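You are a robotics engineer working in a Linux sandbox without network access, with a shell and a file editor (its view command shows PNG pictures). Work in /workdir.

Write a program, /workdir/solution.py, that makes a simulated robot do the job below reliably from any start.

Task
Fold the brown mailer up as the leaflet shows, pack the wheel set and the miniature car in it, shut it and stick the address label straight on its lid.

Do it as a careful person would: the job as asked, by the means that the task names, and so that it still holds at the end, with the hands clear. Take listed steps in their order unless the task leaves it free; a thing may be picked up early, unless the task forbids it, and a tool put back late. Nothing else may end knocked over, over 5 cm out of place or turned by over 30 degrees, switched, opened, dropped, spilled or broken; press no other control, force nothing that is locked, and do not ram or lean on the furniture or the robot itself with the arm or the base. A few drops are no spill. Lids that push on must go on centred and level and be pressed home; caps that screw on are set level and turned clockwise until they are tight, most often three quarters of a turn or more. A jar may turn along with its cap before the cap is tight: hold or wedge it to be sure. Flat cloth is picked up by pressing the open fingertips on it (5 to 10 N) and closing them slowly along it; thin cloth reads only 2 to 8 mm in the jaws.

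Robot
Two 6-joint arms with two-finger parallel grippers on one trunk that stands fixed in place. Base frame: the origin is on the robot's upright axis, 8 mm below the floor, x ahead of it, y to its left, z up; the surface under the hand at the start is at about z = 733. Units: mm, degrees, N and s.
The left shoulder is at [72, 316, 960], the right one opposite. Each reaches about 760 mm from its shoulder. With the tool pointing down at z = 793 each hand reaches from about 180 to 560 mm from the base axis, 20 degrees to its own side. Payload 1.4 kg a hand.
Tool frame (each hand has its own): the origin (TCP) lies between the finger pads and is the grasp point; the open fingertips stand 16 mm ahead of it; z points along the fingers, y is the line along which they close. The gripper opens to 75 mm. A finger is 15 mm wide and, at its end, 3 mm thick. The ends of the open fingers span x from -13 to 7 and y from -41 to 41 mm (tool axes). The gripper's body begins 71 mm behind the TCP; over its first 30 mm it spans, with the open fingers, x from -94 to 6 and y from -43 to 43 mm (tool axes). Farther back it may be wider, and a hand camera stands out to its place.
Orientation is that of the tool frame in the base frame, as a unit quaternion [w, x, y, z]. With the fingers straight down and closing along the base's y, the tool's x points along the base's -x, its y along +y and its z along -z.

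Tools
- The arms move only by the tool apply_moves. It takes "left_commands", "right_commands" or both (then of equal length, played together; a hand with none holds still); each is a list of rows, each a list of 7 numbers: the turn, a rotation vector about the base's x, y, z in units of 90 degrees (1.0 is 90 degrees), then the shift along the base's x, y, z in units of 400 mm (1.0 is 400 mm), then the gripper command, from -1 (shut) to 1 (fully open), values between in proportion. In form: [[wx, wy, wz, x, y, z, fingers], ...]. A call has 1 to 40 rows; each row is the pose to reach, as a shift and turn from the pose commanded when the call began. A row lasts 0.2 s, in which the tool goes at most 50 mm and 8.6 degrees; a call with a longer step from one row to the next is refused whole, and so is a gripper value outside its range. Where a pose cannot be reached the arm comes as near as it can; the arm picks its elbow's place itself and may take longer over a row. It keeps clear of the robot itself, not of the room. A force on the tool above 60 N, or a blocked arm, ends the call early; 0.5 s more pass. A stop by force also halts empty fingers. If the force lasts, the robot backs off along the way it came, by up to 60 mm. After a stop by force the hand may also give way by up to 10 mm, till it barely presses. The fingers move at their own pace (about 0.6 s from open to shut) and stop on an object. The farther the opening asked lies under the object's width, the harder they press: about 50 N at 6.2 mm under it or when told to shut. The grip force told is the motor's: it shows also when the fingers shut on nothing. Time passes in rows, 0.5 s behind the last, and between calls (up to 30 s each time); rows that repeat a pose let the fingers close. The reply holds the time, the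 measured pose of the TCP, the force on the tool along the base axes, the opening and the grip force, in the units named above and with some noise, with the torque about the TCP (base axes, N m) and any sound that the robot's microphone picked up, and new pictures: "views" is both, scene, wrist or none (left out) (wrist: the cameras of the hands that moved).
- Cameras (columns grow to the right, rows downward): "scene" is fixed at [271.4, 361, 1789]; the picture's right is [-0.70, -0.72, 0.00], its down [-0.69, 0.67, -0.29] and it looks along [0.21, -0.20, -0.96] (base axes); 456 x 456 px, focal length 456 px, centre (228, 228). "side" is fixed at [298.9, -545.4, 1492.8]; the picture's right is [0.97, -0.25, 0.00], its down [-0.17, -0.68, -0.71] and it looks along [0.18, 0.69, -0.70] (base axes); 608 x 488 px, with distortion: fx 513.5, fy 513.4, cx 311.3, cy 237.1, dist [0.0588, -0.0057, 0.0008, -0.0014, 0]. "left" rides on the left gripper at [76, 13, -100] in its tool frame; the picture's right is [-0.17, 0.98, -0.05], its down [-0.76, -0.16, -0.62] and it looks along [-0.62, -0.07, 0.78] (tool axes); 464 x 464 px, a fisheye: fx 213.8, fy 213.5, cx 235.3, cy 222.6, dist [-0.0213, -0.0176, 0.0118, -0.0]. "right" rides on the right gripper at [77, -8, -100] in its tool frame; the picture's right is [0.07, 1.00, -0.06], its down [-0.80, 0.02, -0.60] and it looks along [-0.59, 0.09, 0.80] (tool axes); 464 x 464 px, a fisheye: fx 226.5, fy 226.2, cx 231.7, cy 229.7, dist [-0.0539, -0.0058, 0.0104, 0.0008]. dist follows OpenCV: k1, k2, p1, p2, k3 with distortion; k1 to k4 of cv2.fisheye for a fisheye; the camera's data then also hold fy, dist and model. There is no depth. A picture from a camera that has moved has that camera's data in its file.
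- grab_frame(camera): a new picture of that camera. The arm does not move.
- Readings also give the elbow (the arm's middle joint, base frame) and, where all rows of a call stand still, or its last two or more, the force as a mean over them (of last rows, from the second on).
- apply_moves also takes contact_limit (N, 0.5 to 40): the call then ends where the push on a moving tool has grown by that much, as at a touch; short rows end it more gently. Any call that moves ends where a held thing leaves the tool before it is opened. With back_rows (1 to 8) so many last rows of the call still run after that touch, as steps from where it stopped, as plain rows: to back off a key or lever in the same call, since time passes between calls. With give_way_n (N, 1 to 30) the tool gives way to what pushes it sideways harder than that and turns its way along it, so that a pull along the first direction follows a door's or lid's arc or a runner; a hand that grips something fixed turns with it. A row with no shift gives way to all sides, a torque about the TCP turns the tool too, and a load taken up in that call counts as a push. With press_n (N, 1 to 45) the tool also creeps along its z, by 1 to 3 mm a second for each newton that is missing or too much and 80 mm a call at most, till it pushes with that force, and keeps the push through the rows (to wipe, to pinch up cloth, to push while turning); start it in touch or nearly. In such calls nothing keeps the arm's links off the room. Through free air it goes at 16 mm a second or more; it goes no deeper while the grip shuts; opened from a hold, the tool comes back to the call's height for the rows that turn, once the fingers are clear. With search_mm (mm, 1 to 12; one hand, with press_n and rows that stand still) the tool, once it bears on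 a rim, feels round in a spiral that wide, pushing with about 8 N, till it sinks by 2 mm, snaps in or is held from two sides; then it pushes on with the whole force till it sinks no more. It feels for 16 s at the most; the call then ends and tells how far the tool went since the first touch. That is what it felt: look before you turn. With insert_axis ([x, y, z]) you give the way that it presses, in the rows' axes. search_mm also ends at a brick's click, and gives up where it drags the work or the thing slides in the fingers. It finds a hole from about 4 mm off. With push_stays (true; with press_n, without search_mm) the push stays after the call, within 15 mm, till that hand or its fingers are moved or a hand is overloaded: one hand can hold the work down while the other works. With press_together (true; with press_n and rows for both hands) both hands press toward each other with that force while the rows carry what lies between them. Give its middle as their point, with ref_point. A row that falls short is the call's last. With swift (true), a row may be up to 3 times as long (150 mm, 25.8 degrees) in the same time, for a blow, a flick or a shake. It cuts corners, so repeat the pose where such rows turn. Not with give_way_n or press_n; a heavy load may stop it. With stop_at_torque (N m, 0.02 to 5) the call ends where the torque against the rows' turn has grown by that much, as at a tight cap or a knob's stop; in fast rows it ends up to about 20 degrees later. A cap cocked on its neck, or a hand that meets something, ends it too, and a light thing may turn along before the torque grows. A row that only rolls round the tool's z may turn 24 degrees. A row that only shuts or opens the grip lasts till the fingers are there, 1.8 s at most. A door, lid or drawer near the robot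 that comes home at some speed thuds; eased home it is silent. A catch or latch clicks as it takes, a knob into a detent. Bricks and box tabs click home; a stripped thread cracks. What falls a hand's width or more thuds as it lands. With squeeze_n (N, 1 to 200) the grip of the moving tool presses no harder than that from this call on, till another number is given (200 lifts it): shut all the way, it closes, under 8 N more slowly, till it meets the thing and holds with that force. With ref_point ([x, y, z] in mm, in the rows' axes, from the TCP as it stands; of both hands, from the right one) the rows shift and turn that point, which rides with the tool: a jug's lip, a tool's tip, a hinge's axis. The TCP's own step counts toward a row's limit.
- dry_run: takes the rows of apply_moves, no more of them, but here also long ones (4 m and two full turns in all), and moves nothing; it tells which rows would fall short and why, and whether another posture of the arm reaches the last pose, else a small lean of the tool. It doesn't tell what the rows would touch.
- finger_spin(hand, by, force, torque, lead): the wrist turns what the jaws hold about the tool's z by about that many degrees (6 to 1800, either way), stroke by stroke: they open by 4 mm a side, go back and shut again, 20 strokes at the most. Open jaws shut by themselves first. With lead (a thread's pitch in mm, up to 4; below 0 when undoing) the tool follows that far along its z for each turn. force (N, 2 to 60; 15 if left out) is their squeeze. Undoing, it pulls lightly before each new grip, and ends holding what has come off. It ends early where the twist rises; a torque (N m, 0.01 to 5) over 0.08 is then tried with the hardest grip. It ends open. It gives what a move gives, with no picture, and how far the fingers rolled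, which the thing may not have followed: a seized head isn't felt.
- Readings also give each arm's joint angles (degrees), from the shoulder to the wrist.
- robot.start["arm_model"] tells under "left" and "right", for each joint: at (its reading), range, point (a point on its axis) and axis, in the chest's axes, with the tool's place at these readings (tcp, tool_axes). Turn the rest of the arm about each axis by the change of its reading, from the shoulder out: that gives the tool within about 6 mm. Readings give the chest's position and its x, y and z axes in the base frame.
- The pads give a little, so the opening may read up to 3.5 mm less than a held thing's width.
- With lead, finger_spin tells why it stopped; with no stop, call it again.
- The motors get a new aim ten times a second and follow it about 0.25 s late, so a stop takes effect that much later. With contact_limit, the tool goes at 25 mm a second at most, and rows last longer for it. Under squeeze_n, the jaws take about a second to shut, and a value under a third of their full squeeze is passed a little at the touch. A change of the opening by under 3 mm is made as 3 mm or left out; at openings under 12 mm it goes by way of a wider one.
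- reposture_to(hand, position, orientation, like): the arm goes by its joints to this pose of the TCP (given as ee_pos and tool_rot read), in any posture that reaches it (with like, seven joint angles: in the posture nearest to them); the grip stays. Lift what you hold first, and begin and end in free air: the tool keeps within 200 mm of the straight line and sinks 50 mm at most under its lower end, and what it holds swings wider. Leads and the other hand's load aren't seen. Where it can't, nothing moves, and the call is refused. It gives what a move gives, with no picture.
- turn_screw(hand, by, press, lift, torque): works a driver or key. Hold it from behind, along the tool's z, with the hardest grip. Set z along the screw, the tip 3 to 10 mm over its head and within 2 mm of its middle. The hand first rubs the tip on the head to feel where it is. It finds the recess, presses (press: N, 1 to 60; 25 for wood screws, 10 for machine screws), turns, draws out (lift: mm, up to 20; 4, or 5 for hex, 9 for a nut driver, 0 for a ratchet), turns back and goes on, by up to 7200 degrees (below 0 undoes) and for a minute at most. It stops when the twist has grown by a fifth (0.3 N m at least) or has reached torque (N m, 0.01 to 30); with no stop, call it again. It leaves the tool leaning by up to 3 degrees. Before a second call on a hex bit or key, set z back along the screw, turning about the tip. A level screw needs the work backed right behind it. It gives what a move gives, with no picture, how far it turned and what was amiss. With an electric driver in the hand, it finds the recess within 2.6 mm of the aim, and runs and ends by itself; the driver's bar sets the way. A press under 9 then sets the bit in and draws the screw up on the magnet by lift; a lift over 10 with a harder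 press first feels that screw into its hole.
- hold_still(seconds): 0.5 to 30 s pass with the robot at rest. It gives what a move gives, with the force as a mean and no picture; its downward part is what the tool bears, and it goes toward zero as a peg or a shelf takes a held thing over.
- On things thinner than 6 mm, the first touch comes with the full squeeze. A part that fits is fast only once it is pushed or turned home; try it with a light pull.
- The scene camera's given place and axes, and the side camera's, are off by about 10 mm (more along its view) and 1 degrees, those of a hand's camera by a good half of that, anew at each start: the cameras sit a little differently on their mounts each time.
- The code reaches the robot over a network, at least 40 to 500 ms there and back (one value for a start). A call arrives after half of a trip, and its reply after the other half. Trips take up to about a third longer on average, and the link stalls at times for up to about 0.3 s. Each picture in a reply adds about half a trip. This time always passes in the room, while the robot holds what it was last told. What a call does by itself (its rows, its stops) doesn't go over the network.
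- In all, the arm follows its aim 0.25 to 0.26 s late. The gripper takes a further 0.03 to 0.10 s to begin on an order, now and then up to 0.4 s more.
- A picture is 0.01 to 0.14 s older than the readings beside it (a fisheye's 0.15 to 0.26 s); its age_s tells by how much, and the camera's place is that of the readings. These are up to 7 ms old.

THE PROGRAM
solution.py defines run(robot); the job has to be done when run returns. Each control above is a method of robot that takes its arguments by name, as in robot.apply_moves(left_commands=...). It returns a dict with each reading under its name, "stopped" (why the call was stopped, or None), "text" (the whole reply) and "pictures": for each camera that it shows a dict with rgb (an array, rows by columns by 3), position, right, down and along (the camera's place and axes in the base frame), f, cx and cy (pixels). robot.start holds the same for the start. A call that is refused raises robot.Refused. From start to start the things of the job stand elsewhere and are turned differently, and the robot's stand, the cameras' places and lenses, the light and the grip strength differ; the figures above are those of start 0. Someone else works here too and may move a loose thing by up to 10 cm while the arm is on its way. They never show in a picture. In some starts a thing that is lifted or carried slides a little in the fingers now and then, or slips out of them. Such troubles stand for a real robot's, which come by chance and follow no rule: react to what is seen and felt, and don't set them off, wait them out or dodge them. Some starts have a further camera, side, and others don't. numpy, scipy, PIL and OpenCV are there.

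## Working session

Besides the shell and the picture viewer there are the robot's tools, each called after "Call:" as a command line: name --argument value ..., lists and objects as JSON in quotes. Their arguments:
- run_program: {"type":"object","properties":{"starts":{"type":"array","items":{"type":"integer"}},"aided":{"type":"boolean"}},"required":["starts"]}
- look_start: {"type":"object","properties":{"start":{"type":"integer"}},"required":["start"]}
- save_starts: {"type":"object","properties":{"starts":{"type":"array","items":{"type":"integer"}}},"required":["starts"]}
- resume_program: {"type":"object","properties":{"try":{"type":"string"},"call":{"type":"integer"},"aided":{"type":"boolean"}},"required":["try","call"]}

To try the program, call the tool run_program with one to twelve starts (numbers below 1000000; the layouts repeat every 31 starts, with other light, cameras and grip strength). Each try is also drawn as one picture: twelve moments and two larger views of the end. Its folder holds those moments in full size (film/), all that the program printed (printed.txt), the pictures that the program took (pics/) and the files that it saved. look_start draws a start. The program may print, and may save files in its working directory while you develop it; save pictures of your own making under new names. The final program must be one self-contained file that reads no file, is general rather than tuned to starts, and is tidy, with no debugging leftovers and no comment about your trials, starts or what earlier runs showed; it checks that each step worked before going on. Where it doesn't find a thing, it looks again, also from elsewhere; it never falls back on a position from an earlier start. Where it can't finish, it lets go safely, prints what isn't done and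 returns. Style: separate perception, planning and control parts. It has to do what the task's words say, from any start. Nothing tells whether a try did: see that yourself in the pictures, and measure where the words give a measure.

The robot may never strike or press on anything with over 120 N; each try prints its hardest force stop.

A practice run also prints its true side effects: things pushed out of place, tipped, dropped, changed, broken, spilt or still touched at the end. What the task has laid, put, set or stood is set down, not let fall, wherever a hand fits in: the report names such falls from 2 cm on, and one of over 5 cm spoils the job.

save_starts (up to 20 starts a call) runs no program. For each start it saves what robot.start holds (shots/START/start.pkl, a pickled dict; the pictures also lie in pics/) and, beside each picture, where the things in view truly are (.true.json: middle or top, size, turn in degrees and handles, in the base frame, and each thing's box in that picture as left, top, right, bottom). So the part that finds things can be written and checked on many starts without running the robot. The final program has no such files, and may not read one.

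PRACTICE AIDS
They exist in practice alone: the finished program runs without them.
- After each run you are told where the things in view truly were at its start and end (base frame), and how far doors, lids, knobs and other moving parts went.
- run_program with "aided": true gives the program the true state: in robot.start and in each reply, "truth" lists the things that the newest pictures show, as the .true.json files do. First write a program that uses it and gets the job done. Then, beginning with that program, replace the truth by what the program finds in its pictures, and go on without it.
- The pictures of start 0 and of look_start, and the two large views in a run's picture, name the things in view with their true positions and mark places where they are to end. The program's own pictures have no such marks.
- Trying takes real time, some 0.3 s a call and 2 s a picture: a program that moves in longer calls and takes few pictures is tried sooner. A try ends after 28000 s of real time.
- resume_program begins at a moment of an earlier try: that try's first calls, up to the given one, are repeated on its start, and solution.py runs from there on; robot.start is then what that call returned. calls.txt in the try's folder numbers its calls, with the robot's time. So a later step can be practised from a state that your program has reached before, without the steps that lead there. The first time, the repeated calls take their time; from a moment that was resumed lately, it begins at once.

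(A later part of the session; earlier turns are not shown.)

```bash
cd /workdir && cat src/10_geometry.py src/20_arm.py src/30_mailer.py
```

```text
import re
from copy import copy

import cv2
import numpy as np
from scipy.optimize import least_squares
from scipy.spatial.transform import Rotation

# =====================================================================================================
# Geometry
# =====================================================================================================

X, Y, Z = np.eye(3)
LEFT, RIGHT = 'left', 'right'
HANDS = (LEFT, RIGHT)
SIDE = {LEFT: 1, RIGHT: -1}
OTHER = {LEFT: RIGHT, RIGHT: LEFT}


class Failure(Exception):
    """A step that could not be done."""


def vec(*values):
    return np.array(values, float)


def unit(v):
    v = np.asarray(v, float)
    return v / (np.linalg.norm(v, axis=-1, keepdims=True) + 1e-12)


def cos(degrees):
    return np.cos(np.radians(degrees))


def sin(degrees):
    return np.sin(np.radians(degrees))


def bearing(v):
    return np.degrees(np.arctan2(v[1], v[0]))


def wrap(degrees, period=360.0):
    return (degrees + period / 2) % period - period / 2


def turn(rotation_vector):
    """Rotation matrix of a rotation vector in degrees."""
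    return cv2.Rodrigues(np.radians(np.asarray(rotation_vector, float)))[0]


def turn_vector(matrix):
    return np.degrees(Rotation.from_matrix(matrix).as_rotvec())


class Pose:
    """A rigid transform; `pose @ x` applies it to another pose or to points."""

    def __init__(self, p=(0, 0, 0), R=None):
        self.p = np.array(p, float)
        self.R = np.eye(3) if R is None else R

    def __matmul__(self, other):
        if isinstance(other, Pose):
            return Pose(self.R @ other.p + self.p, self.R @ other.R)
        return np.asarray(other, float) @ self.R.T + self.p

    def inverse(self):
        return Pose(-self.R.T @ self.p, self.R.T)

    def shifted(self, by):
        return Pose(self.p + by, self.R)

    def toward(self, other, share):
        return Pose(self.p + share * (other.p - self.p), turn(share * turn_vector(other.R @ self.R.T)) @ self.R)

    def gap(self, other):
        """Distance and angle to another pose."""
        return np.linalg.norm(other.p - self.p), np.linalg.norm(turn_vector(other.R @ self.R.T))

    @property
    def yaw(self):
        return bearing(self.R[:, 0])


def level_pose(x, y, z, yaw):
    return Pose((x, y, z), turn(yaw * Z))


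# =====================================================================================================
# Models: the arms
# =====================================================================================================

SHOULDER_OFFSET, UPPER_ARM, FOREARM, FOREARM_OFFSET, WRIST = 20.0, 264.1, 245.0, 59.9, 73.8
WRIST_TO_TCP = vec(44.0, 0, 166.5)
TCP_TO_TIP = vec(0, 0, 16.0)
JOINT_RANGE = np.array([[-148, 173], [-88, 118], [2, 175], [-88, 88], [2, 178], [-118, 118]], float)
STRETCHED_ELBOW, JOINT_RESERVE = 28.0, 4.0
OPEN = 75.0


def arm_foot(hand):
    return vec(60, 300 * SIDE[hand], 960)


def arm_chain(hand, q):
    """Pose of the TCP, and a point and the axis of each joint, at the joint angles q."""
    s = SIDE[hand]
    r1 = turn(-s * q[0] * Z)
    r2, r3, r4 = (r1 @ turn(pitch * Y) for pitch in np.cumsum(q[1:4]))
    r5 = r4 @ turn(-s * (q[4] - 90) * X)
    r6 = r5 @ turn(-s * q[5] * Z)
    points = np.cumsum([arm_foot(hand), r1[:, 0] * SHOULDER_OFFSET, r2[:, 2] * UPPER_ARM,
                        r3 @ (-FOREARM_OFFSET, 0, FOREARM), r4[:, 2] * WRIST, np.zeros(3)], axis=0)
    axes = np.array([-s * Z, r1[:, 1], r1[:, 1], r1[:, 1], -s * r4[:, 0], -s * r5[:, 2]])
    return Pose(points[4] + r6 @ WRIST_TO_TCP, r6), points, axes


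def arm_joints(hand, tcp):
    """Joint angles that give this pose of the TCP; an elbow angle under its range means too far."""
    s = SIDE[hand]
    wrist = tcp.p - tcp.R @ WRIST_TO_TCP - arm_foot(hand)
    yaw = np.arctan2(wrist[1], wrist[0])
    m = turn(-np.degrees(yaw) * Z) @ tcp.R
    pitch = np.arctan2(m[0, 2], m[2, 2]) % (2 * np.pi)
    out = np.hypot(wrist[0], wrist[1]) - SHOULDER_OFFSET - WRIST * np.sin(pitch)
    up = wrist[2] - WRIST * np.cos(pitch)
    fore = np.hypot(FOREARM, FOREARM_OFFSET)
    stretch = (out ** 2 + up ** 2 - UPPER_ARM ** 2 - fore ** 2) / (2 * UPPER_ARM * fore)
    bend = np.arccos(np.clip(stretch, -1, 1))
    shoulder = np.arctan2(out, up) - np.arctan2(fore * np.sin(bend), UPPER_ARM + fore * np.cos(bend))
    elbow = bend + np.arctan2(FOREARM_OFFSET, FOREARM) - max(stretch - 1, 0)
    return np.degrees([-s * yaw, shoulder, elbow, pitch - shoulder - elbow,
                       np.pi / 2 + s * np.arcsin(np.clip(m[1, 2], -1, 1)), -s * np.arctan2(m[1, 0], m[1, 1])])


def gravity_torques(hand, q):
    """Rough torque of the arm's own weight at each joint, N m."""
    tcp, points, axes = arm_chain(hand, q)
    centres = np.vstack([(points[1:4] + points[2:5]) / 2, points[4] + 20 * tcp.R[:, 2], points[4] + 85 * tcp.R[:, 2]])
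    weights = vec(1.3, 1.0, 0.45, 0.4, 0.55) * 9.81e-3
    carried = np.arange(1, 6)[None, :] >= np.arange(6)[:, None]
    levers = ((centres[None] - points[:, None]) * (carried * weights)[..., None]).sum(axis=1)
    return levers[:, 0] * axes[:, 1] - levers[:, 1] * axes[:, 0]


class ArmErrors:
    """How an arm and its camera truly stand, against what its motors read."""

    OFFSET, SAG, PLAY, FOOT, LEAN, EYE = (slice(a, b) for a, b in ((0, 6), (6, 12), (12, 18), (18, 21), (21, 23), (23, 29)))
    TYPICAL = np.r_[np.zeros(6), 0, 0.05, 0.05, 0.25, 0.1, 0, 0.13, 0.0, 0.0, 0.05, 0.07, 0.09, np.zeros(11)]
    SPREAD = np.r_[0.7, 0.7, 0.7, 2.5, 2.5, 2.5, 1e-3, 0.04, 0.06, 0.3, 0.4, 1e-3, np.full(6, 0.06),
                   6, 6, 6, 0.6, 0.6, 4, 4, 4, 0.35, 0.35, 0.35]

    def __init__(self, hand, values=None):
        self.hand = hand
        self.values = self.TYPICAL.copy() if values is None else values
        lean = turn(np.r_[self.values[self.LEAN], 0])
        self.foot = Pose(arm_foot(hand) - lean @ arm_foot(hand) + self.values[self.FOOT], lean)
        self.eye = Pose(self.values[self.EYE][:3], turn(self.values[self.EYE][3:]))

    def joint_errors(self, load, heading):
        return self.values[self.OFFSET] + self.values[self.SAG] * load - self.values[self.PLAY] * heading

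    def true_tcp(self, q, heading, load=None):
        """True pose of the TCP at read joint angles; heading is the way each joint last moved."""
        load = gravity_torques(self.hand, q) if load is None else load
        return self.foot @ arm_chain(self.hand, q + self.joint_errors(load, heading))[0]

    def true_joints(self, tip):
        return arm_joints(self.hand, self.foot.inverse() @ tip @ Pose(-TCP_TO_TIP))

    def joint_margins(self, tip):
        """Degrees that are left to each joint limit with the fingertips at this pose."""
        q = self.true_joints(tip) - self.values[self.OFFSET]
        return np.r_[q - JOINT_RANGE[:, 0], JOINT_RANGE[:, 1] - q, q[2] - STRETCHED_ELBOW]

    def within_reach(self, tip):
        """The pose itself, or turned about the fingertips as little as the joint limits ask for."""
        if self.joint_margins(tip).min() >= JOINT_RESERVE:
            return tip

        def misfit(lean):
            return np.r_[lean, 8 * np.minimum(self.joint_margins(Pose(tip.p, turn(lean) @ tip.R)) - JOINT_RESERVE, 0)]

        outward = np.cross(unit((tip.p - arm_foot(self.hand)) * (1, 1, 0)), Z)
        first = next((lean for lean in range(2, 70, 4)
                      if self.true_joints(Pose(tip.p, turn(lean * outward) @ tip.R))[2] > STRETCHED_ELBOW), 0)
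        leaning = Pose(tip.p, turn(least_squares(misfit, first * outward, max_nfev=15).x) @ tip.R)
        if self.joint_margins(leaning).min() < 1:
            raise Failure('the %s hand cannot reach %s' % (self.hand, tip.p.round()))
        return leaning


# =====================================================================================================
# Models: the mailer
#
# Its frame lies on the table under the middle of its floor: u along its length, v toward the lid, w up.
# =====================================================================================================

CARD = 3.0
HALF_LENGTH, HALF_DEPTH, HEIGHT = 88.3, 53.5, 64.7
EAR_HINGE, WING_HINGE, TOP_HINGE, INNER_HINGE, INNER_EDGE = 85.0, 77.0, 151.4, 158.1, 220.0
LID_HINGE, FLAP_HINGE, FLAP_EDGE = 116.7, 220.3, 276.0
END = {LEFT: -1, RIGHT: 1}


class Panel:
    """A flat piece of the blank, hinged to its parent along a crease across `outward`, that far from the middle."""

    def __init__(self, parent, outward, crease, outline):
        self.parent, self.axis, self.pivot = parent, np.cross(outward, Z), crease * outward + CARD / 2 * Z
        corners = np.c_[np.array(outline, float), np.full(len(outline), CARD / 2)]
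        if np.cross(corners, np.roll(corners, -1, axis=0))[:, 2].sum() < 0:
            corners = corners[::-1]
        self.rim, self.marks, self.tangents = trace(corners)

    def fold(self, angle):
        rotation = turn(angle * self.axis)
        return Pose(self.pivot - rotation @ self.pivot, rotation)


def trace(corners, spacing=5.0):
    """A closed outline in short pieces; and points along its longer sides, with their directions."""
    rim, marks, tangents = [], [], []
    for start, end in zip(corners, np.roll(corners, -1, axis=0)):
        length, along = np.linalg.norm(end - start), unit(end - start)
        rim += list(np.linspace(start, end, 1 + int(length / 15), endpoint=False))
        for distance in np.linspace(3, length - 3, int(length / spacing)) if length >= 10 else ():
            marks.append(start + distance * along)
            tangents.append(along)
    return np.array(rim), np.array(marks), np.array(tangents)


def cut_panels():
    def whole(half):
        return half + [(-u, v) for u, v in half[::-1]]

    flap_corner = [(50.5 + 22 * cos(a), 254 + 22 * sin(a)) for a in range(0, 91, 18)]
    panels = {
        'floor': Panel(None, X, 0, whole([(HALF_LENGTH, -HALF_DEPTH), (HALF_LENGTH, HALF_DEPTH)])),
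        'front': Panel('floor', -Y, HALF_DEPTH,
                       whole([(4, -107.5), (10, -116.6), (EAR_HINGE, -116.6), (EAR_HINGE, -HALF_DEPTH)])),
        'back': Panel('floor', Y, HALF_DEPTH, whole([(EAR_HINGE, HALF_DEPTH), (EAR_HINGE, LID_HINGE)])),
        'lid': Panel('back', Y, LID_HINGE, whole([(WING_HINGE, LID_HINGE), (WING_HINGE, FLAP_HINGE)])),
        'flap': Panel('lid', Y, FLAP_HINGE, whole([(72.5, FLAP_HINGE)] + flap_corner))}
    ear = [(EAR_HINGE, 56.5), (135, 60), (135, 99), (110, 113), (EAR_HINGE, 114)]
    wing = [(WING_HINGE, 119.5), (90, 122), (100, 127), (110, 135), (120, 146), (131, 161), (131, 192), (WING_HINGE, 212)]
    inner = [(INNER_HINGE, 50), (INNER_EDGE, 48), (INNER_EDGE, 39), (223.5, 37), (223.5, 19), (INNER_EDGE, 17)]
    for side, end in END.items():
        for name, parent, crease, outline in (
                ('front ear', 'front', EAR_HINGE, [(u, -v) for u, v in ear]),
                ('back ear', 'back', EAR_HINGE, ear),
                ('wing', 'lid', WING_HINGE, wing),
                ('outer', 'floor', HALF_LENGTH, [(HALF_LENGTH, HALF_DEPTH), (TOP_HINGE, HALF_DEPTH)]),
                ('top', side + ' outer', TOP_HINGE, [(TOP_HINGE, 50), (INNER_HINGE, 50)]),
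                ('inner', side + ' top', INNER_HINGE, inner)):
            if name in ('outer', 'top', 'inner'):
                outline = outline + [(u, -v) for u, v in outline[::-1]]
            panels[side + ' ' + name] = Panel(parent, end * X, crease, [(end * u, v) for u, v in outline])
    return panels


PANELS = cut_panels()


class Mailer:
    """Where the mailer stands and how far each panel is folded."""

    def __init__(self, pose, angles=None):
        self.pose, self.angles = pose, dict(angles or {})

    def folded(self, angles):
        return Mailer(self.pose, {**self.angles, **angles})

    def panel_poses(self):
        poses = {None: self.pose}
        for name, panel in PANELS.items():
            angle = self.angles.get(name, 0)
            poses[name] = poses[panel.parent] @ panel.fold(angle) if angle else poses[panel.parent]
        return [(panel, poses[name]) for name, panel in PANELS.items()]

    def rims(self):
        return [pose @ panel.rim for panel, pose in self.panel_poses()]

    def edges(self):
        """Points along the panels' edges, the edges' directions, and the step from there to a face of the card."""
        parts = [(pose @ panel.marks, panel.tangents @ pose.R.T, np.tile(CARD / 2 * pose.R[:, 2], (len(panel.marks), 1)))
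                 for panel, pose in self.panel_poses()]
        return [np.vstack(column) for column in zip(*parts)]
```

```bash
cd /workdir && cat src/40_camera.py src/42_fit.py
```

```text
# =====================================================================================================
# Perception: pictures
# =====================================================================================================

class Picture:
    """A picture of a hand's camera, with the state of the arm that took it."""

    def __init__(self, data, hand):
        self.hand, self.q, self.heading = hand.name, hand.loaded_q, hand.heading
        self.load = gravity_torques(hand.name, self.q)
        self.mount = hand.reading.inverse() @ Pose(data['position'], np.array([data['right'], data['down'], data['along']]).T)
        self.place(hand.errors)
        self.focal, self.centre = vec(data['f'], data.get('fy', data['f'])), vec(data['cx'], data['cy']) - 0.5
        self.distortion = np.r_[data['dist'][::-1], 1]
        self.rgb = np.asarray(data['rgb'], np.float32)
        logs = np.log(cv2.GaussianBlur(self.rgb, (0, 0), 0.9) + 4)
        self.tint, self.light = logs[..., :2] - logs[..., 1:], logs.mean(axis=2)
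        rows, columns = np.indices(self.light.shape)
        self.lit = np.hypot(columns - self.centre[0], rows - self.centre[1]) < 0.47 * len(rows)

    def camera_pose(self, errors):
        return errors.true_tcp(self.q, self.heading, self.load) @ self.mount @ errors.eye

    def place(self, errors):
        self.pose = self.camera_pose(errors)

    def project(self, points, pose=None):
        local = (pose or self.pose).inverse() @ points
        radius = np.linalg.norm(local[..., :2], axis=-1) + 1e-9
        angle = np.minimum(np.arctan2(radius, local[..., 2]), 1.5)
        return local[..., :2] * (angle * np.polyval(self.distortion, angle ** 2) / radius)[..., None] * self.focal + self.centre

    def at(self, image, points):
        """What an image of this picture's size shows at these points of the room."""
        return sample(image, self.project(points))

    def silhouette(self, rims):
        mask = np.zeros(self.light.shape, np.uint8)
        pixels = np.round(16 * self.project(np.vstack(rims))).astype(np.int32)
        for outline in np.split(pixels, np.cumsum([len(rim) for rim in rims])[:-1]):
            cv2.fillPoly(mask, [outline], 1, shift=4)
        return mask


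def sample(image, pixels):
    grid = pixels.astype(np.float32).reshape(len(pixels), -1, 2)
    return cv2.remap(np.asarray(image, np.float32), grid, None, cv2.INTER_LINEAR).reshape(pixels.shape[:-1] + image.shape[2:])


def ramp(values, zero, one):
    return np.clip((values - zero) / (one - zero), 0, 1)


def level_grid(frame, half_x, half_y, step):
    """Points of a level plane round the origin of a frame, x along the rows of the array and y along its columns."""
    xs, ys = np.meshgrid(np.arange(-half_x, half_x + 1e-6, step), np.arange(-half_y, half_y + 1e-6, step), indexing='ij')
    return frame @ np.stack([xs, ys, np.zeros_like(xs)], axis=-1)


def nudged(pose, change):
    """The pose, shifted and turned in its own axes."""
    return pose @ Pose(change[:3], turn(change[3:]))


def difference(pose, other):
    """The nudge that leads from one pose to the other."""
    change = pose.inverse() @ other
    return np.r_[change.p, np.degrees(cv2.Rodrigues(change.R)[0][:, 0])]


class Palette:
    """The colours of the card and of the table, as one camera shows them."""

    def __init__(self, picture, blank):
        inside = picture.silhouette(blank.rims())
        around = (cv2.dilate(inside, np.ones((41, 41))) > cv2.dilate(inside, np.ones((13, 13)))) & picture.lit
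        around &= picture.light > np.median(picture.light[around])
        self.table = np.median(picture.tint[around], axis=0)
        card = (cv2.erode(inside, np.ones((9, 9))) > 0) & picture.lit
        card &= picture.tint.sum(axis=2) >= min(self.table.sum() + 0.2, picture.tint[card].sum(axis=1).max())
        self.card = np.median(picture.tint[card], axis=0)

    def hues(self, picture):
        """Each pixel's tint as its share of the way from table to card, and as its step aside (yellow over zero)."""
        axis = (self.card - self.table) / np.sum((self.card - self.table) ** 2)
        return (picture.tint - self.table) @ axis, (picture.tint - self.table) @ (-axis[1], axis[0])

    def card_and_ground(self, picture):
        """How surely each pixel shows card, and how surely it shows what lies behind; a gripper is neither."""
        brown, aside = self.hues(picture)
        card = ramp(brown, 0.35, 0.65) * ramp(np.abs(aside) / np.maximum(brown, 1), 0.5, 0.3) * picture.lit
        level = np.percentile(picture.light[card > 0.9], 75) if (card > 0.9).any() else 0
        return card, (1 - card) * ramp(picture.light, level - 0.25, level) * picture.lit


# =====================================================================================================
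# Perception: the mailer's outline, and the arms' calibration on it
# =====================================================================================================

def best_match(image, template_at, yaws):
    """Score, row and column of the template's middle, and yaw at which a turned template fits an image best."""
    found = []
    for yaw in yaws:
        template = template_at(yaw).astype(np.float32)
        margin = len(template) // 2
        scores = cv2.matchTemplate(np.pad(image.astype(np.float32), margin), template, cv2.TM_CCORR)
        found.append((scores.max(), np.unravel_index(scores.argmax(), scores.shape), yaw))
    return max(found)


def search_blank(picture, table_height):
    """A rough pose of the flat blank: where its shape best covers what is browner than the table."""
    step, reach = 5.0, 64
    grid = level_grid(level_pose(450, 0, table_height, 0), 450, 700, step)
    warmth, light, lit = (picture.at(image, grid) for image in (picture.tint.sum(axis=2), picture.light, picture.lit))
    bright = light > np.percentile(light[lit > 0.5], 65)
    excess = warmth - np.median(warmth[bright])
    brown = ramp(excess, 0.12, 0.3) * ramp(excess, 1.4, 1.0)
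    evidence = (brown - (1 - brown) * ramp(light - np.median(light[bright]), -0.7, -0.4)) * lit

    def template_at(yaw):
        inside = np.zeros((2 * reach + 1,) * 2, np.uint8)
        for rim in Mailer(level_pose(0, 0, 0, yaw)).rims():
            cv2.fillPoly(inside, [np.round(rim[:, 1::-1] / step + reach).astype(np.int32)], 1)
        return 2.0 * inside - cv2.dilate(inside, cv2.getStructuringElement(cv2.MORPH_ELLIPSE, (13, 13)))

    _, cell, yaw = best_match(evidence, template_at, range(-180, 180, 4))
    return Mailer(level_pose(*grid[cell], yaw))


class EdgeMatches:
    """Points of the mailer's silhouette, and where a picture shows the card to end near each of them."""

    def __init__(self, picture, card, ground, mailer, radius):
        points, tangents, faces = mailer.edges()
        pixels = picture.project(points)
        along = unit(picture.project(points + tangents) - pixels)
        normals = np.c_[along[:, 1], -along[:, 0]]
        outward = picture.project(points + np.cross(tangents, faces)) - pixels
        normals *= np.sign(np.sum(outward * normals, axis=1))[:, None]
        face = np.sign(np.sum((picture.project(points + faces) - pixels) * normals, axis=1))
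        pixels = picture.project(points + face[:, None] * faces)

        def across(image, offsets):
            return sample(image, pixels[:, None] + normals[:, None] * offsets[..., None])

        free = across(picture.silhouette(mailer.rims()), np.arange(2.0, 8.0)).max(axis=1) < 0.5
        offsets = np.arange(-radius - 4, radius + 4.1, 0.5)
        before, behind = (cv2.blur(across(image, offsets), (7, 1)) for image in (card, ground))
        contrast = before[:, 3:-13] + behind[:, 13:-3]
        best = np.argmax(contrast - 0.15 * np.abs(offsets[8:-8]) / radius, axis=1)
        offset = offsets[8:-8][best]
        for _ in range(2):
            window = np.arange(-3.0, 3.1, 0.5)
            rise = np.maximum(np.diff(across(picture.rgb[..., 1], offset[:, None] + window), axis=1), 0) ** 2
            offset = offset + rise @ (window[1:] - 0.25) / (rise.sum(axis=1) + 1e-6)
        self.shown = free & (across(card + ground, vec(-4, -2, 2, 4)).mean(axis=1) > 0.7)
        self.found = free & (contrast[np.arange(len(best)), best] > 1.5)
        self.face, self.normals = face[self.found, None], normals[self.found]
        self.pixels = (pixels + offset[:, None] * normals)[self.found]
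        self.picture = picture

    def misses(self, edges, camera):
        points, _, faces = edges
        pixels = self.picture.project(points[self.found] + self.face * faces[self.found], camera)
        return np.sum((pixels - self.pixels) * self.normals, axis=1)


def refine(misses, values, spread, tolerance, rounds=3):
    """Robust least squares with a prior round zero; gives the values and the information that the misses hold."""
    for _ in range(rounds):
        residual = misses(values)
        slopes = np.array([(misses(values + 0.01 * step) - residual) / 0.01 for step in np.eye(len(values))]).T
        change = np.zeros(len(values))
        for _ in range(4):
            weights = 0.1 / (tolerance ** 2 + (residual + slopes @ change) ** 2)
            information = slopes.T @ (weights[:, None] * slopes)
            change = -np.linalg.solve(information + np.diag(spread ** -2.0), slopes.T @ (weights * residual) + values / spread ** 2)
        values = values + change
    return values, information


class Sighting:
    """The pose of a camera against the flat blank, measured on the blank's outline."""

    SPREAD, JITTER = vec(30, 30, 30, 5, 5, 5), vec(0.4, 0.4, 0.4, 0.06, 0.06, 0.06)

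    def __init__(self, picture, palette, blank):
        card, ground = palette.card_and_ground(picture)
        trial, edges, change = copy(picture), blank.edges(), np.zeros(6)
        for radius, tolerance in ((28, 7), (18, 4), (10, 2), (5, 1), (3, 0.5)):
            matches = EdgeMatches(trial, card, ground, blank, radius)
            change, information = refine(lambda x: matches.misses(edges, nudged(picture.pose, x)), change, self.SPREAD, tolerance)
            trial.pose = nudged(picture.pose, change)
        self.hits = int(np.sum(np.abs(matches.misses(edges, trial.pose)) < 0.8))
        self.good = self.hits >= max(60, 0.6 * matches.shown.sum())
        self.picture, self.camera = picture, blank.pose.inverse() @ trial.pose
        covariance = np.linalg.inv(information + np.diag(self.SPREAD ** -2.0)) + np.diag(self.JITTER ** 2)
        self.weight = np.linalg.cholesky(np.linalg.inv(covariance)).T


class Calibration:
    """Finds the errors of both arms, and the places where the blank has lain, from all sightings of it."""

    def __init__(self):
        self.errors = {name: ArmErrors(name) for name in HANDS}
        self.places, self.sightings = [], []

    def add(self, sighting):
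        self.sightings.append((len(self.places) - 1, sighting))

    def solve(self):
        size = len(ArmErrors.TYPICAL)

        def unpack(values):
            errors = {name: ArmErrors(name, values[k * size:(k + 1) * size]) for k, name in enumerate(HANDS)}
            return errors, [level_pose(x, y, values[2 * size], yaw) for x, y, yaw in values[2 * size + 1:].reshape(-1, 3)]

        def misfit(values):
            errors, places = unpack(values)
            misses = np.array([seen.weight @ difference(places[place] @ seen.camera, seen.picture.camera_pose(errors[seen.picture.hand]))
                               for place, seen in self.sightings])
            misses /= (1 + np.sum(misses ** 2, axis=1, keepdims=True) / 25) ** 0.25
            return np.r_[misses.ravel(), np.concatenate([(errors[name].values - ArmErrors.TYPICAL) / ArmErrors.SPREAD for name in HANDS])]

        start = np.r_[self.errors[LEFT].values, self.errors[RIGHT].values, self.places[0].p[2],
                      np.ravel([(*place.p[:2], place.yaw) for place in self.places])]
        result = least_squares(misfit, start, x_scale='jac', ftol=1e-3, max_nfev=12)
        self.errors, self.places = unpack(result.x)
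        return result
```

```bash
cd /workdir && cat src/60_control.py src/dev.py
```

```text
# =====================================================================================================
# Control
# =====================================================================================================

ROW_TIME, MAX_ROWS, ROW_LIMITS = 0.2, 40, (49.0, 8.2)
FAST, BRISK, SLOW, CREEP = 200.0, 100.0, 45.0, 20.0
JOINT_STIFFNESS = np.radians([78, 75, 78, 11, 10.5, 10])
JOINT_GIVE = vec(0.07, 0.06, 0.06, 0.33, 0.33, 0.33)


class Step:
    """A waypoint: pose of the fingertips, opening (None keeps it) and the force that they are to exert."""

    behind = 0.0

    def __init__(self, pose, grip=None, push=(0, 0, 0), behind=0.0):
        self.pose, self.grip, self.push, self.behind = pose, grip, np.array(push, float), behind

    def toward(self, other, share):
        return Step(self.pose.toward(other.pose, share), self.grip + share * (other.grip - self.grip),
                    self.push + share * (other.push - self.push), max(self.behind, other.behind))


class Hand:
    """One arm: what it was told and what it reads. Poses are those of the point between the fingertips."""

    in_doubt = False

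    def __init__(self, name, reply):
        self.name = name
        self.errors = ArmErrors(name)
        self.friction = vec(0.17, 0.32, 0.35, 0.3, 0.28, 0.22) * 0.7
        self.heading, self.torque = np.zeros(6), np.zeros(6)
        self.read(reply)
        self.step = Step(self.tip, min(self.width, OPEN))
        self.take_reading_as_aim()

    def read(self, reply):
        w, x, y, z = reply[self.name + '_tool_rot']
        self.reading = Pose(reply[self.name + '_ee_pos'], Rotation.from_quat([x, y, z, w]).as_matrix())
        self.q = arm_joints(self.name, self.reading)
        self.width = reply[self.name + '_grip_width']
        self.force = np.array(reply[self.name + '_contact_force'])

    def take_reading_as_aim(self):
        self.command, self.torque = self.reading, np.zeros(6)
        self.step = Step(self.tip, self.step.grip)
        self.aimed_q = self.errors.true_joints(self.aim)

    @property
    def aim(self):
        return self.step.pose

    @property
    def loaded_q(self):
        return self.q - JOINT_GIVE * self.torque

    @property
    def tip(self):
        return self.errors.true_tcp(self.loaded_q, self.heading) @ Pose(TCP_TO_TIP)

    def halfway(self, start, goal):
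        """The middle of a wide turn, on the side on which the wrist can make it."""
        step = start.toward(goal, 0.5)
        q = sum(self.errors.true_joints(self.errors.within_reach(end.pose)) for end in (start, goal)) / 2
        return Step(Pose(step.pose.p, arm_chain(self.name, q)[0].R), step.grip)

    def command_for(self, step):
        """The TCP pose to ask for: each joint is led by its friction and by the torque that the push needs."""
        q = self.errors.true_joints(self.errors.within_reach(step.pose))
        self.heading, self.aimed_q = np.clip(self.heading + (q - self.aimed_q) / 0.4, -1, 1), q
        _, points, axes = arm_chain(self.name, q)
        self.torque = np.cross(axes, step.pose @ (0, 0, -step.behind) - points) @ step.push / 1000
        q = q - self.errors.joint_errors(gravity_torques(self.name, q), self.heading) + JOINT_GIVE * self.torque
        self.step = step
        self.command = arm_chain(self.name, q + self.friction * self.heading + self.torque / JOINT_STIFFNESS)[0]
        return Step(self.command, step.grip)


class Arms:
    """Plays fingertip paths on one or both arms."""

    def __init__(self, robot):
        self.robot = robot
        self.hands = {name: Hand(name, robot.start) for name in HANDS}

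    def __getitem__(self, name):
        return self.hands[name]

    def move(self, paths, speed=BRISK, rest=0, views=None, carrying=False, **options):
        """paths: for each hand a list of steps or poses; the lists are played in step.

        Card that slips through the fingers stops a call too; unless something is being carried the path goes on.
        """
        before = {name: Step(self[name].command, self[name].step.grip) for name in HANDS}
        goals = [{name: self[name].command_for(steps[name]) for name in paths} for steps in self.sample(paths, speed, rest)]
        origin, self.sounds = before, ''
        while True:
            goals = self.within_limits(origin, goals)
            pictures = {'views': views} if views and len(goals) <= MAX_ROWS else {}
            reply = self.play(origin, goals[:MAX_ROWS], **options, **pictures)
            stopped = reply['stopped']
            if stopped and ('left the tool' not in stopped or carrying):
                for hand in self.hands.values():
                    hand.take_reading_as_aim()
                return reply
            if stopped:
                origin = {name: Step(self[name].reading, {**before, **goals[0]}[name].grip) for name in HANDS}
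                row = int(re.search(r'row (\d+)', stopped).group(1))
                goals = [{**before, **goal} for goal in goals[min(row, len(goals)) - 1:]]
            elif len(goals) > MAX_ROWS:
                origin, goals = goals[MAX_ROWS - 1], goals[MAX_ROWS:]
            else:
                return reply

    @staticmethod
    def within_limits(origin, goals):
        rows = [origin]
        for goal in goals:
            last = rows[-1]
            count = 1 + int(max(max(np.divide(last[name].pose.gap(goal[name].pose), ROW_LIMITS)) for name in goal))
            rows += [{name: last[name].toward(goal[name], k / count) for name in goal} for k in range(1, count + 1)]
        return rows[1:]

    def sample(self, paths, speed, rest):
        now = {name: self[name].step for name in paths}
        rows = []
        for index in range(max(map(len, paths.values()))):
            goal = dict(now)
            for name, path in paths.items():
                if index < len(path):
                    step = path[index] if isinstance(path[index], Step) else Step(path[index])
                    goal[name] = Step(step.pose, now[name].grip if step.grip is None else step.grip, step.push, step.behind)
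            if max(now[name].pose.gap(goal[name].pose)[1] for name in paths) > 100:
                halfway = {name: self[name].halfway(now[name], goal[name]) for name in paths}
                rows += self.stretch(now, halfway, speed)
                now = halfway
            rows += self.stretch(now, goal, speed)
            now = goal
        return rows + rows[-1:] * rest

    @staticmethod
    def stretch(start, goal, speed):
        limits = (speed * ROW_TIME, min(7.0, speed * ROW_TIME * 0.6), 5.0)
        sizes = [(*start[name].pose.gap(goal[name].pose), np.linalg.norm(goal[name].push - start[name].push)) for name in goal]
        count = max(1, int(np.ceil(np.divide(sizes, limits).max() - 1e-6)))
        return [{name: start[name].toward(goal[name], k / count) for name in goal} for k in range(1, count + 1)]

    def play(self, origin, commands, **options):
        def row(start, step):
            return np.r_[turn_vector(step.pose.R @ start.R.T) / 90, (step.pose.p - start.p) / 400,
                         np.clip(2 * step.grip / OPEN - 1, -1, 1)].tolist()

        rows = {name + '_commands': [row(origin[name].pose, steps[name]) for steps in commands] for name in commands[0]}
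        reply = self.robot.apply_moves(**rows, **options)
        self.take(reply)
        if 'out of reach' in reply['text']:
            raise Failure('a hand could not reach its place')
        return reply

    def take(self, reply):
        self.sounds += ''.join(re.findall('heard.*', reply['text']))
        for hand in self.hands.values():
            hand.read(reply)
            hand.in_doubt |= bool(reply['stopped'])

    def settle(self, name):
        """After a stop the commanded pose is known only roughly; in free air it can be set anew."""
        hand = self[name]
        if hand.in_doubt:
            x, y, z, w = Rotation.from_matrix(hand.command.R).as_quat()
            hand.in_doubt = False
            self.take(self.robot.reposture_to(hand=name, position=hand.command.p.tolist(), orientation=[w, x, y, z]))

# ---- practice harness -------------------------------------------------------------------------------
import pickle, os, sys, time, io, contextlib, traceback
np.set_printoptions(precision=1, suppress=True, linewidth=220)
SHORT={'back wall':'B','front wall':'F','lid':'lid','tuck flap':'flap'}
for _n,_s in (('left','l'),('right','r')):
    SHORT.update({_n+' back ear':_s+'be',_n+' front ear':_s+'fe',_n+' outer wall':_s+'O',_n+' wall top':_s+'T',_n+' inner wall':_s+'I',_n+' lid wing':_s+'W'})
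def truth_of(reply):
    T={t['name']:t for t in reply.get('truth',[])}
    ang={SHORT[n[13:]]:t['now'] for n,t in T.items() if 'now' in t and n[13:] in SHORT}
    return T,ang
def truth_line(reply):
    T,ang=truth_of(reply); m=T.get('brown mailer')
    return ('box %s %.0f t%d '%([int(x) for x in m['centre']],m['yaw'],m.get('tilt',0)) if m else '')+' '.join('%s=%.0f'%(k,ang[k]) for k in SHORT.values() if abs(ang.get(k,0))>=1)
class Tap:
    def __init__(s,robot):
        s._r=robot; s.start=robot.start; s.Refused=robot.Refused; s.n=0; s.last=s.moved=robot.start; s.nmoved=0; s.f=open('calls.pkl','wb'); pickle.dump(('start',{},robot.start),s.f)
    def __getattr__(s,name):
        def call(**kw):
            r=getattr(s._r,name)(**kw); s.n+=1; s.last=r
            if 'left_ee_pos' in r: s.moved=r; s.nmoved=s.n
            pickle.dump((name,kw,r),s.f); s.f.flush()
            if r.get('stopped'): print('#%d STOPPED'%s.n,r['stopped'])
            extra=[l for l in r['text'].split('\n') if not l.startswith(('t:','left_','right_','chest','left joints allow','right joints allow','taken','stops so far'))]
            if extra: print('#%d'%s.n,extra)
            return r
        return call
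def harness(body):
    def run(robot):
        with open('out.txt','w',buffering=1) as f, contextlib.redirect_stdout(f):
            try: body(Tap(robot))
            except Exception: traceback.print_exc(file=f)
    return run
def offline(arms,run):
    cal=pickle.load(open('/workdir/cal_off.pkl','rb'))
    for h in HANDS:
        x=cal[(run,h)]; arms[h].errors=ArmErrors(h,np.r_[x[:6]+x[18:24]*[0,1,1,0,0,0],x[12:18],-x[24:30],x[30:33],x[42:44],x[6:12]]); arms[h].take_reading_as_aim()
def tool(p,x_dir,lean=(0,0,0)):
    x=unit(x_dir); return Pose(p,turn(lean)@np.array([x,np.cross(-Z,x),-Z]).T)
def true_box(reply):
    T,_=truth_of(reply); m=T['brown mailer']; a=[0];b=[m['centre'][0]+1j*m['centre'][1]]
    for k,v in {'back wall':53.5j,'front wall':-53.5j,'left outer wall':-88.3,'right outer wall':88.3}.items():
        t=T.get('brown mailer '+k)
        if t: a.append(v); b.append(t['pivot'][0]+1j*t['pivot'][1])
    a=np.array(a);b=np.array(b); yaw=m['yaw']
    if len(a)>2: yaw+=np.clip(wrap(np.degrees(np.angle(((b-b.mean())*np.conj(a-a.mean())).sum()))-yaw),-.5,.5)*.7
    c=(b-a*np.exp(1j*np.radians(yaw))).mean()
    return level_pose(c.real,c.imag,(m['centre'][2]+sum(m['foot_top_z']))/3,yaw)

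import glob
def _key(r): return '%.2f_%.1f_%.1f'%(r['t'],r['left_ee_pos'][0],r['right_ee_pos'][1])
class _P(pickle.Pickler):
    def persistent_id(s,o): return 'robot' if isinstance(o,Tap) else ('cls:'+o.__name__ if isinstance(o,type) and globals().get(o.__name__) is o and o.__module__==Pose.__module__ else None)
class _U(pickle.Unpickler):
    def persistent_load(s,i): return s.robot if i=='robot' else globals()[i[4:]]
def checkpoint(robot,name,state):
    with open('ck_%s.pkl'%_key(robot.moved),'wb') as f: _P(f).dump((name,robot.nmoved,state))
    print('== checkpoint',name,'call',robot.nmoved,'t=%.0f'%robot.moved['t'])
def restore(robot):
    if robot.start['t']==0: return None,None
    k=np.array(_key(robot.start).split('_'),float); fs=sorted(glob.glob('/workdir/runs/*/ck_*.pkl'))[::-1]
    d=[np.abs((np.array(os.path.basename(f)[3:-4].split('_'),float)-k)).sum() for f in fs]; f=fs[int(np.argmin(d))]
    u=_U(open(f,'rb')); u.robot=robot; name,robot.n,state=u.load(); print('resumed',name,f.split('/')[3],'%.2f'%min(d)); robot.nmoved=robot.n
    return name,state
def aimed(p,along,x_dir):
    z=unit(along); x=unit(np.asarray(x_dir,float)-z*(z@np.asarray(x_dir,float))); return Pose(p,np.array([x,np.cross(z,x),z]).T)
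class Lab:
    def __init__(s,robot):
        s.robot=robot; s.arms=Arms(robot); s.box=true_box(robot.last); s.z=s.box.p[2]; offline(s.arms,'004_start18' if s.z>725 else '004_start8')
    def see(s):
        if 'brown mailer' not in truth_of(s.robot.moved)[0]: return
        b=true_box(s.robot.moved); s.box=level_pose(b.p[0],b.p[1],s.z,b.yaw); s.ang=truth_of(s.robot.moved)[1]
    def mv(s,h,P,speed=SLOW,tag=None,**k):
        paths=P if h is None else {h:P}; out={}
        for g,P in paths.items():
            P=[p if isinstance(p,Step) else Step(p) for p in P]; out[g]=[Step(s.box@p.pose,p.grip,s.box.R@p.push,p.behind) for p in P]
            lean=max(s.arms[g].errors.within_reach(p.pose).gap(p.pose)[1] for p in out[g])
            if lean>3: print('LEAN',g,tag,'%.0f'%lean)
        r=s.arms.move(out,speed,**k)
        if tag: s.show(tag,*paths)
        return r
    def at(s,h): return s.box.inverse()@s.arms[h].aim
    def up(s,h,w,grip=None):
        a=s.at(h); s.mv(h,[a,Step(Pose((a.p[0],a.p[1],w),a.R),grip)],BRISK)
    def show(s,tag,*hs):
        b=s.box; print('#%d'%s.robot.n,tag,*['%s %s e%s F%s w%.0f'%(h[0],(b.inverse()@s.arms[h].tip.p).round().astype(int),(b.R.T@(s.arms[h].tip.p-s.arms[h].aim.p)).round().astype(int),(-b.R.T@s.arms[h].force).round().astype(int),s.arms[h].width) for h in hs],truth_line(s.robot.moved))
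def stages(*S):
    @harness
    def run(robot):
        name,lab=restore(robot); lab=lab or Lab(robot); names=[f.__name__ for f in S]
        for f in S[names.index(name)+1 if name in names else 0:]:
            lab.see(); f(lab); checkpoint(robot,f.__name__,lab)
    return run
```

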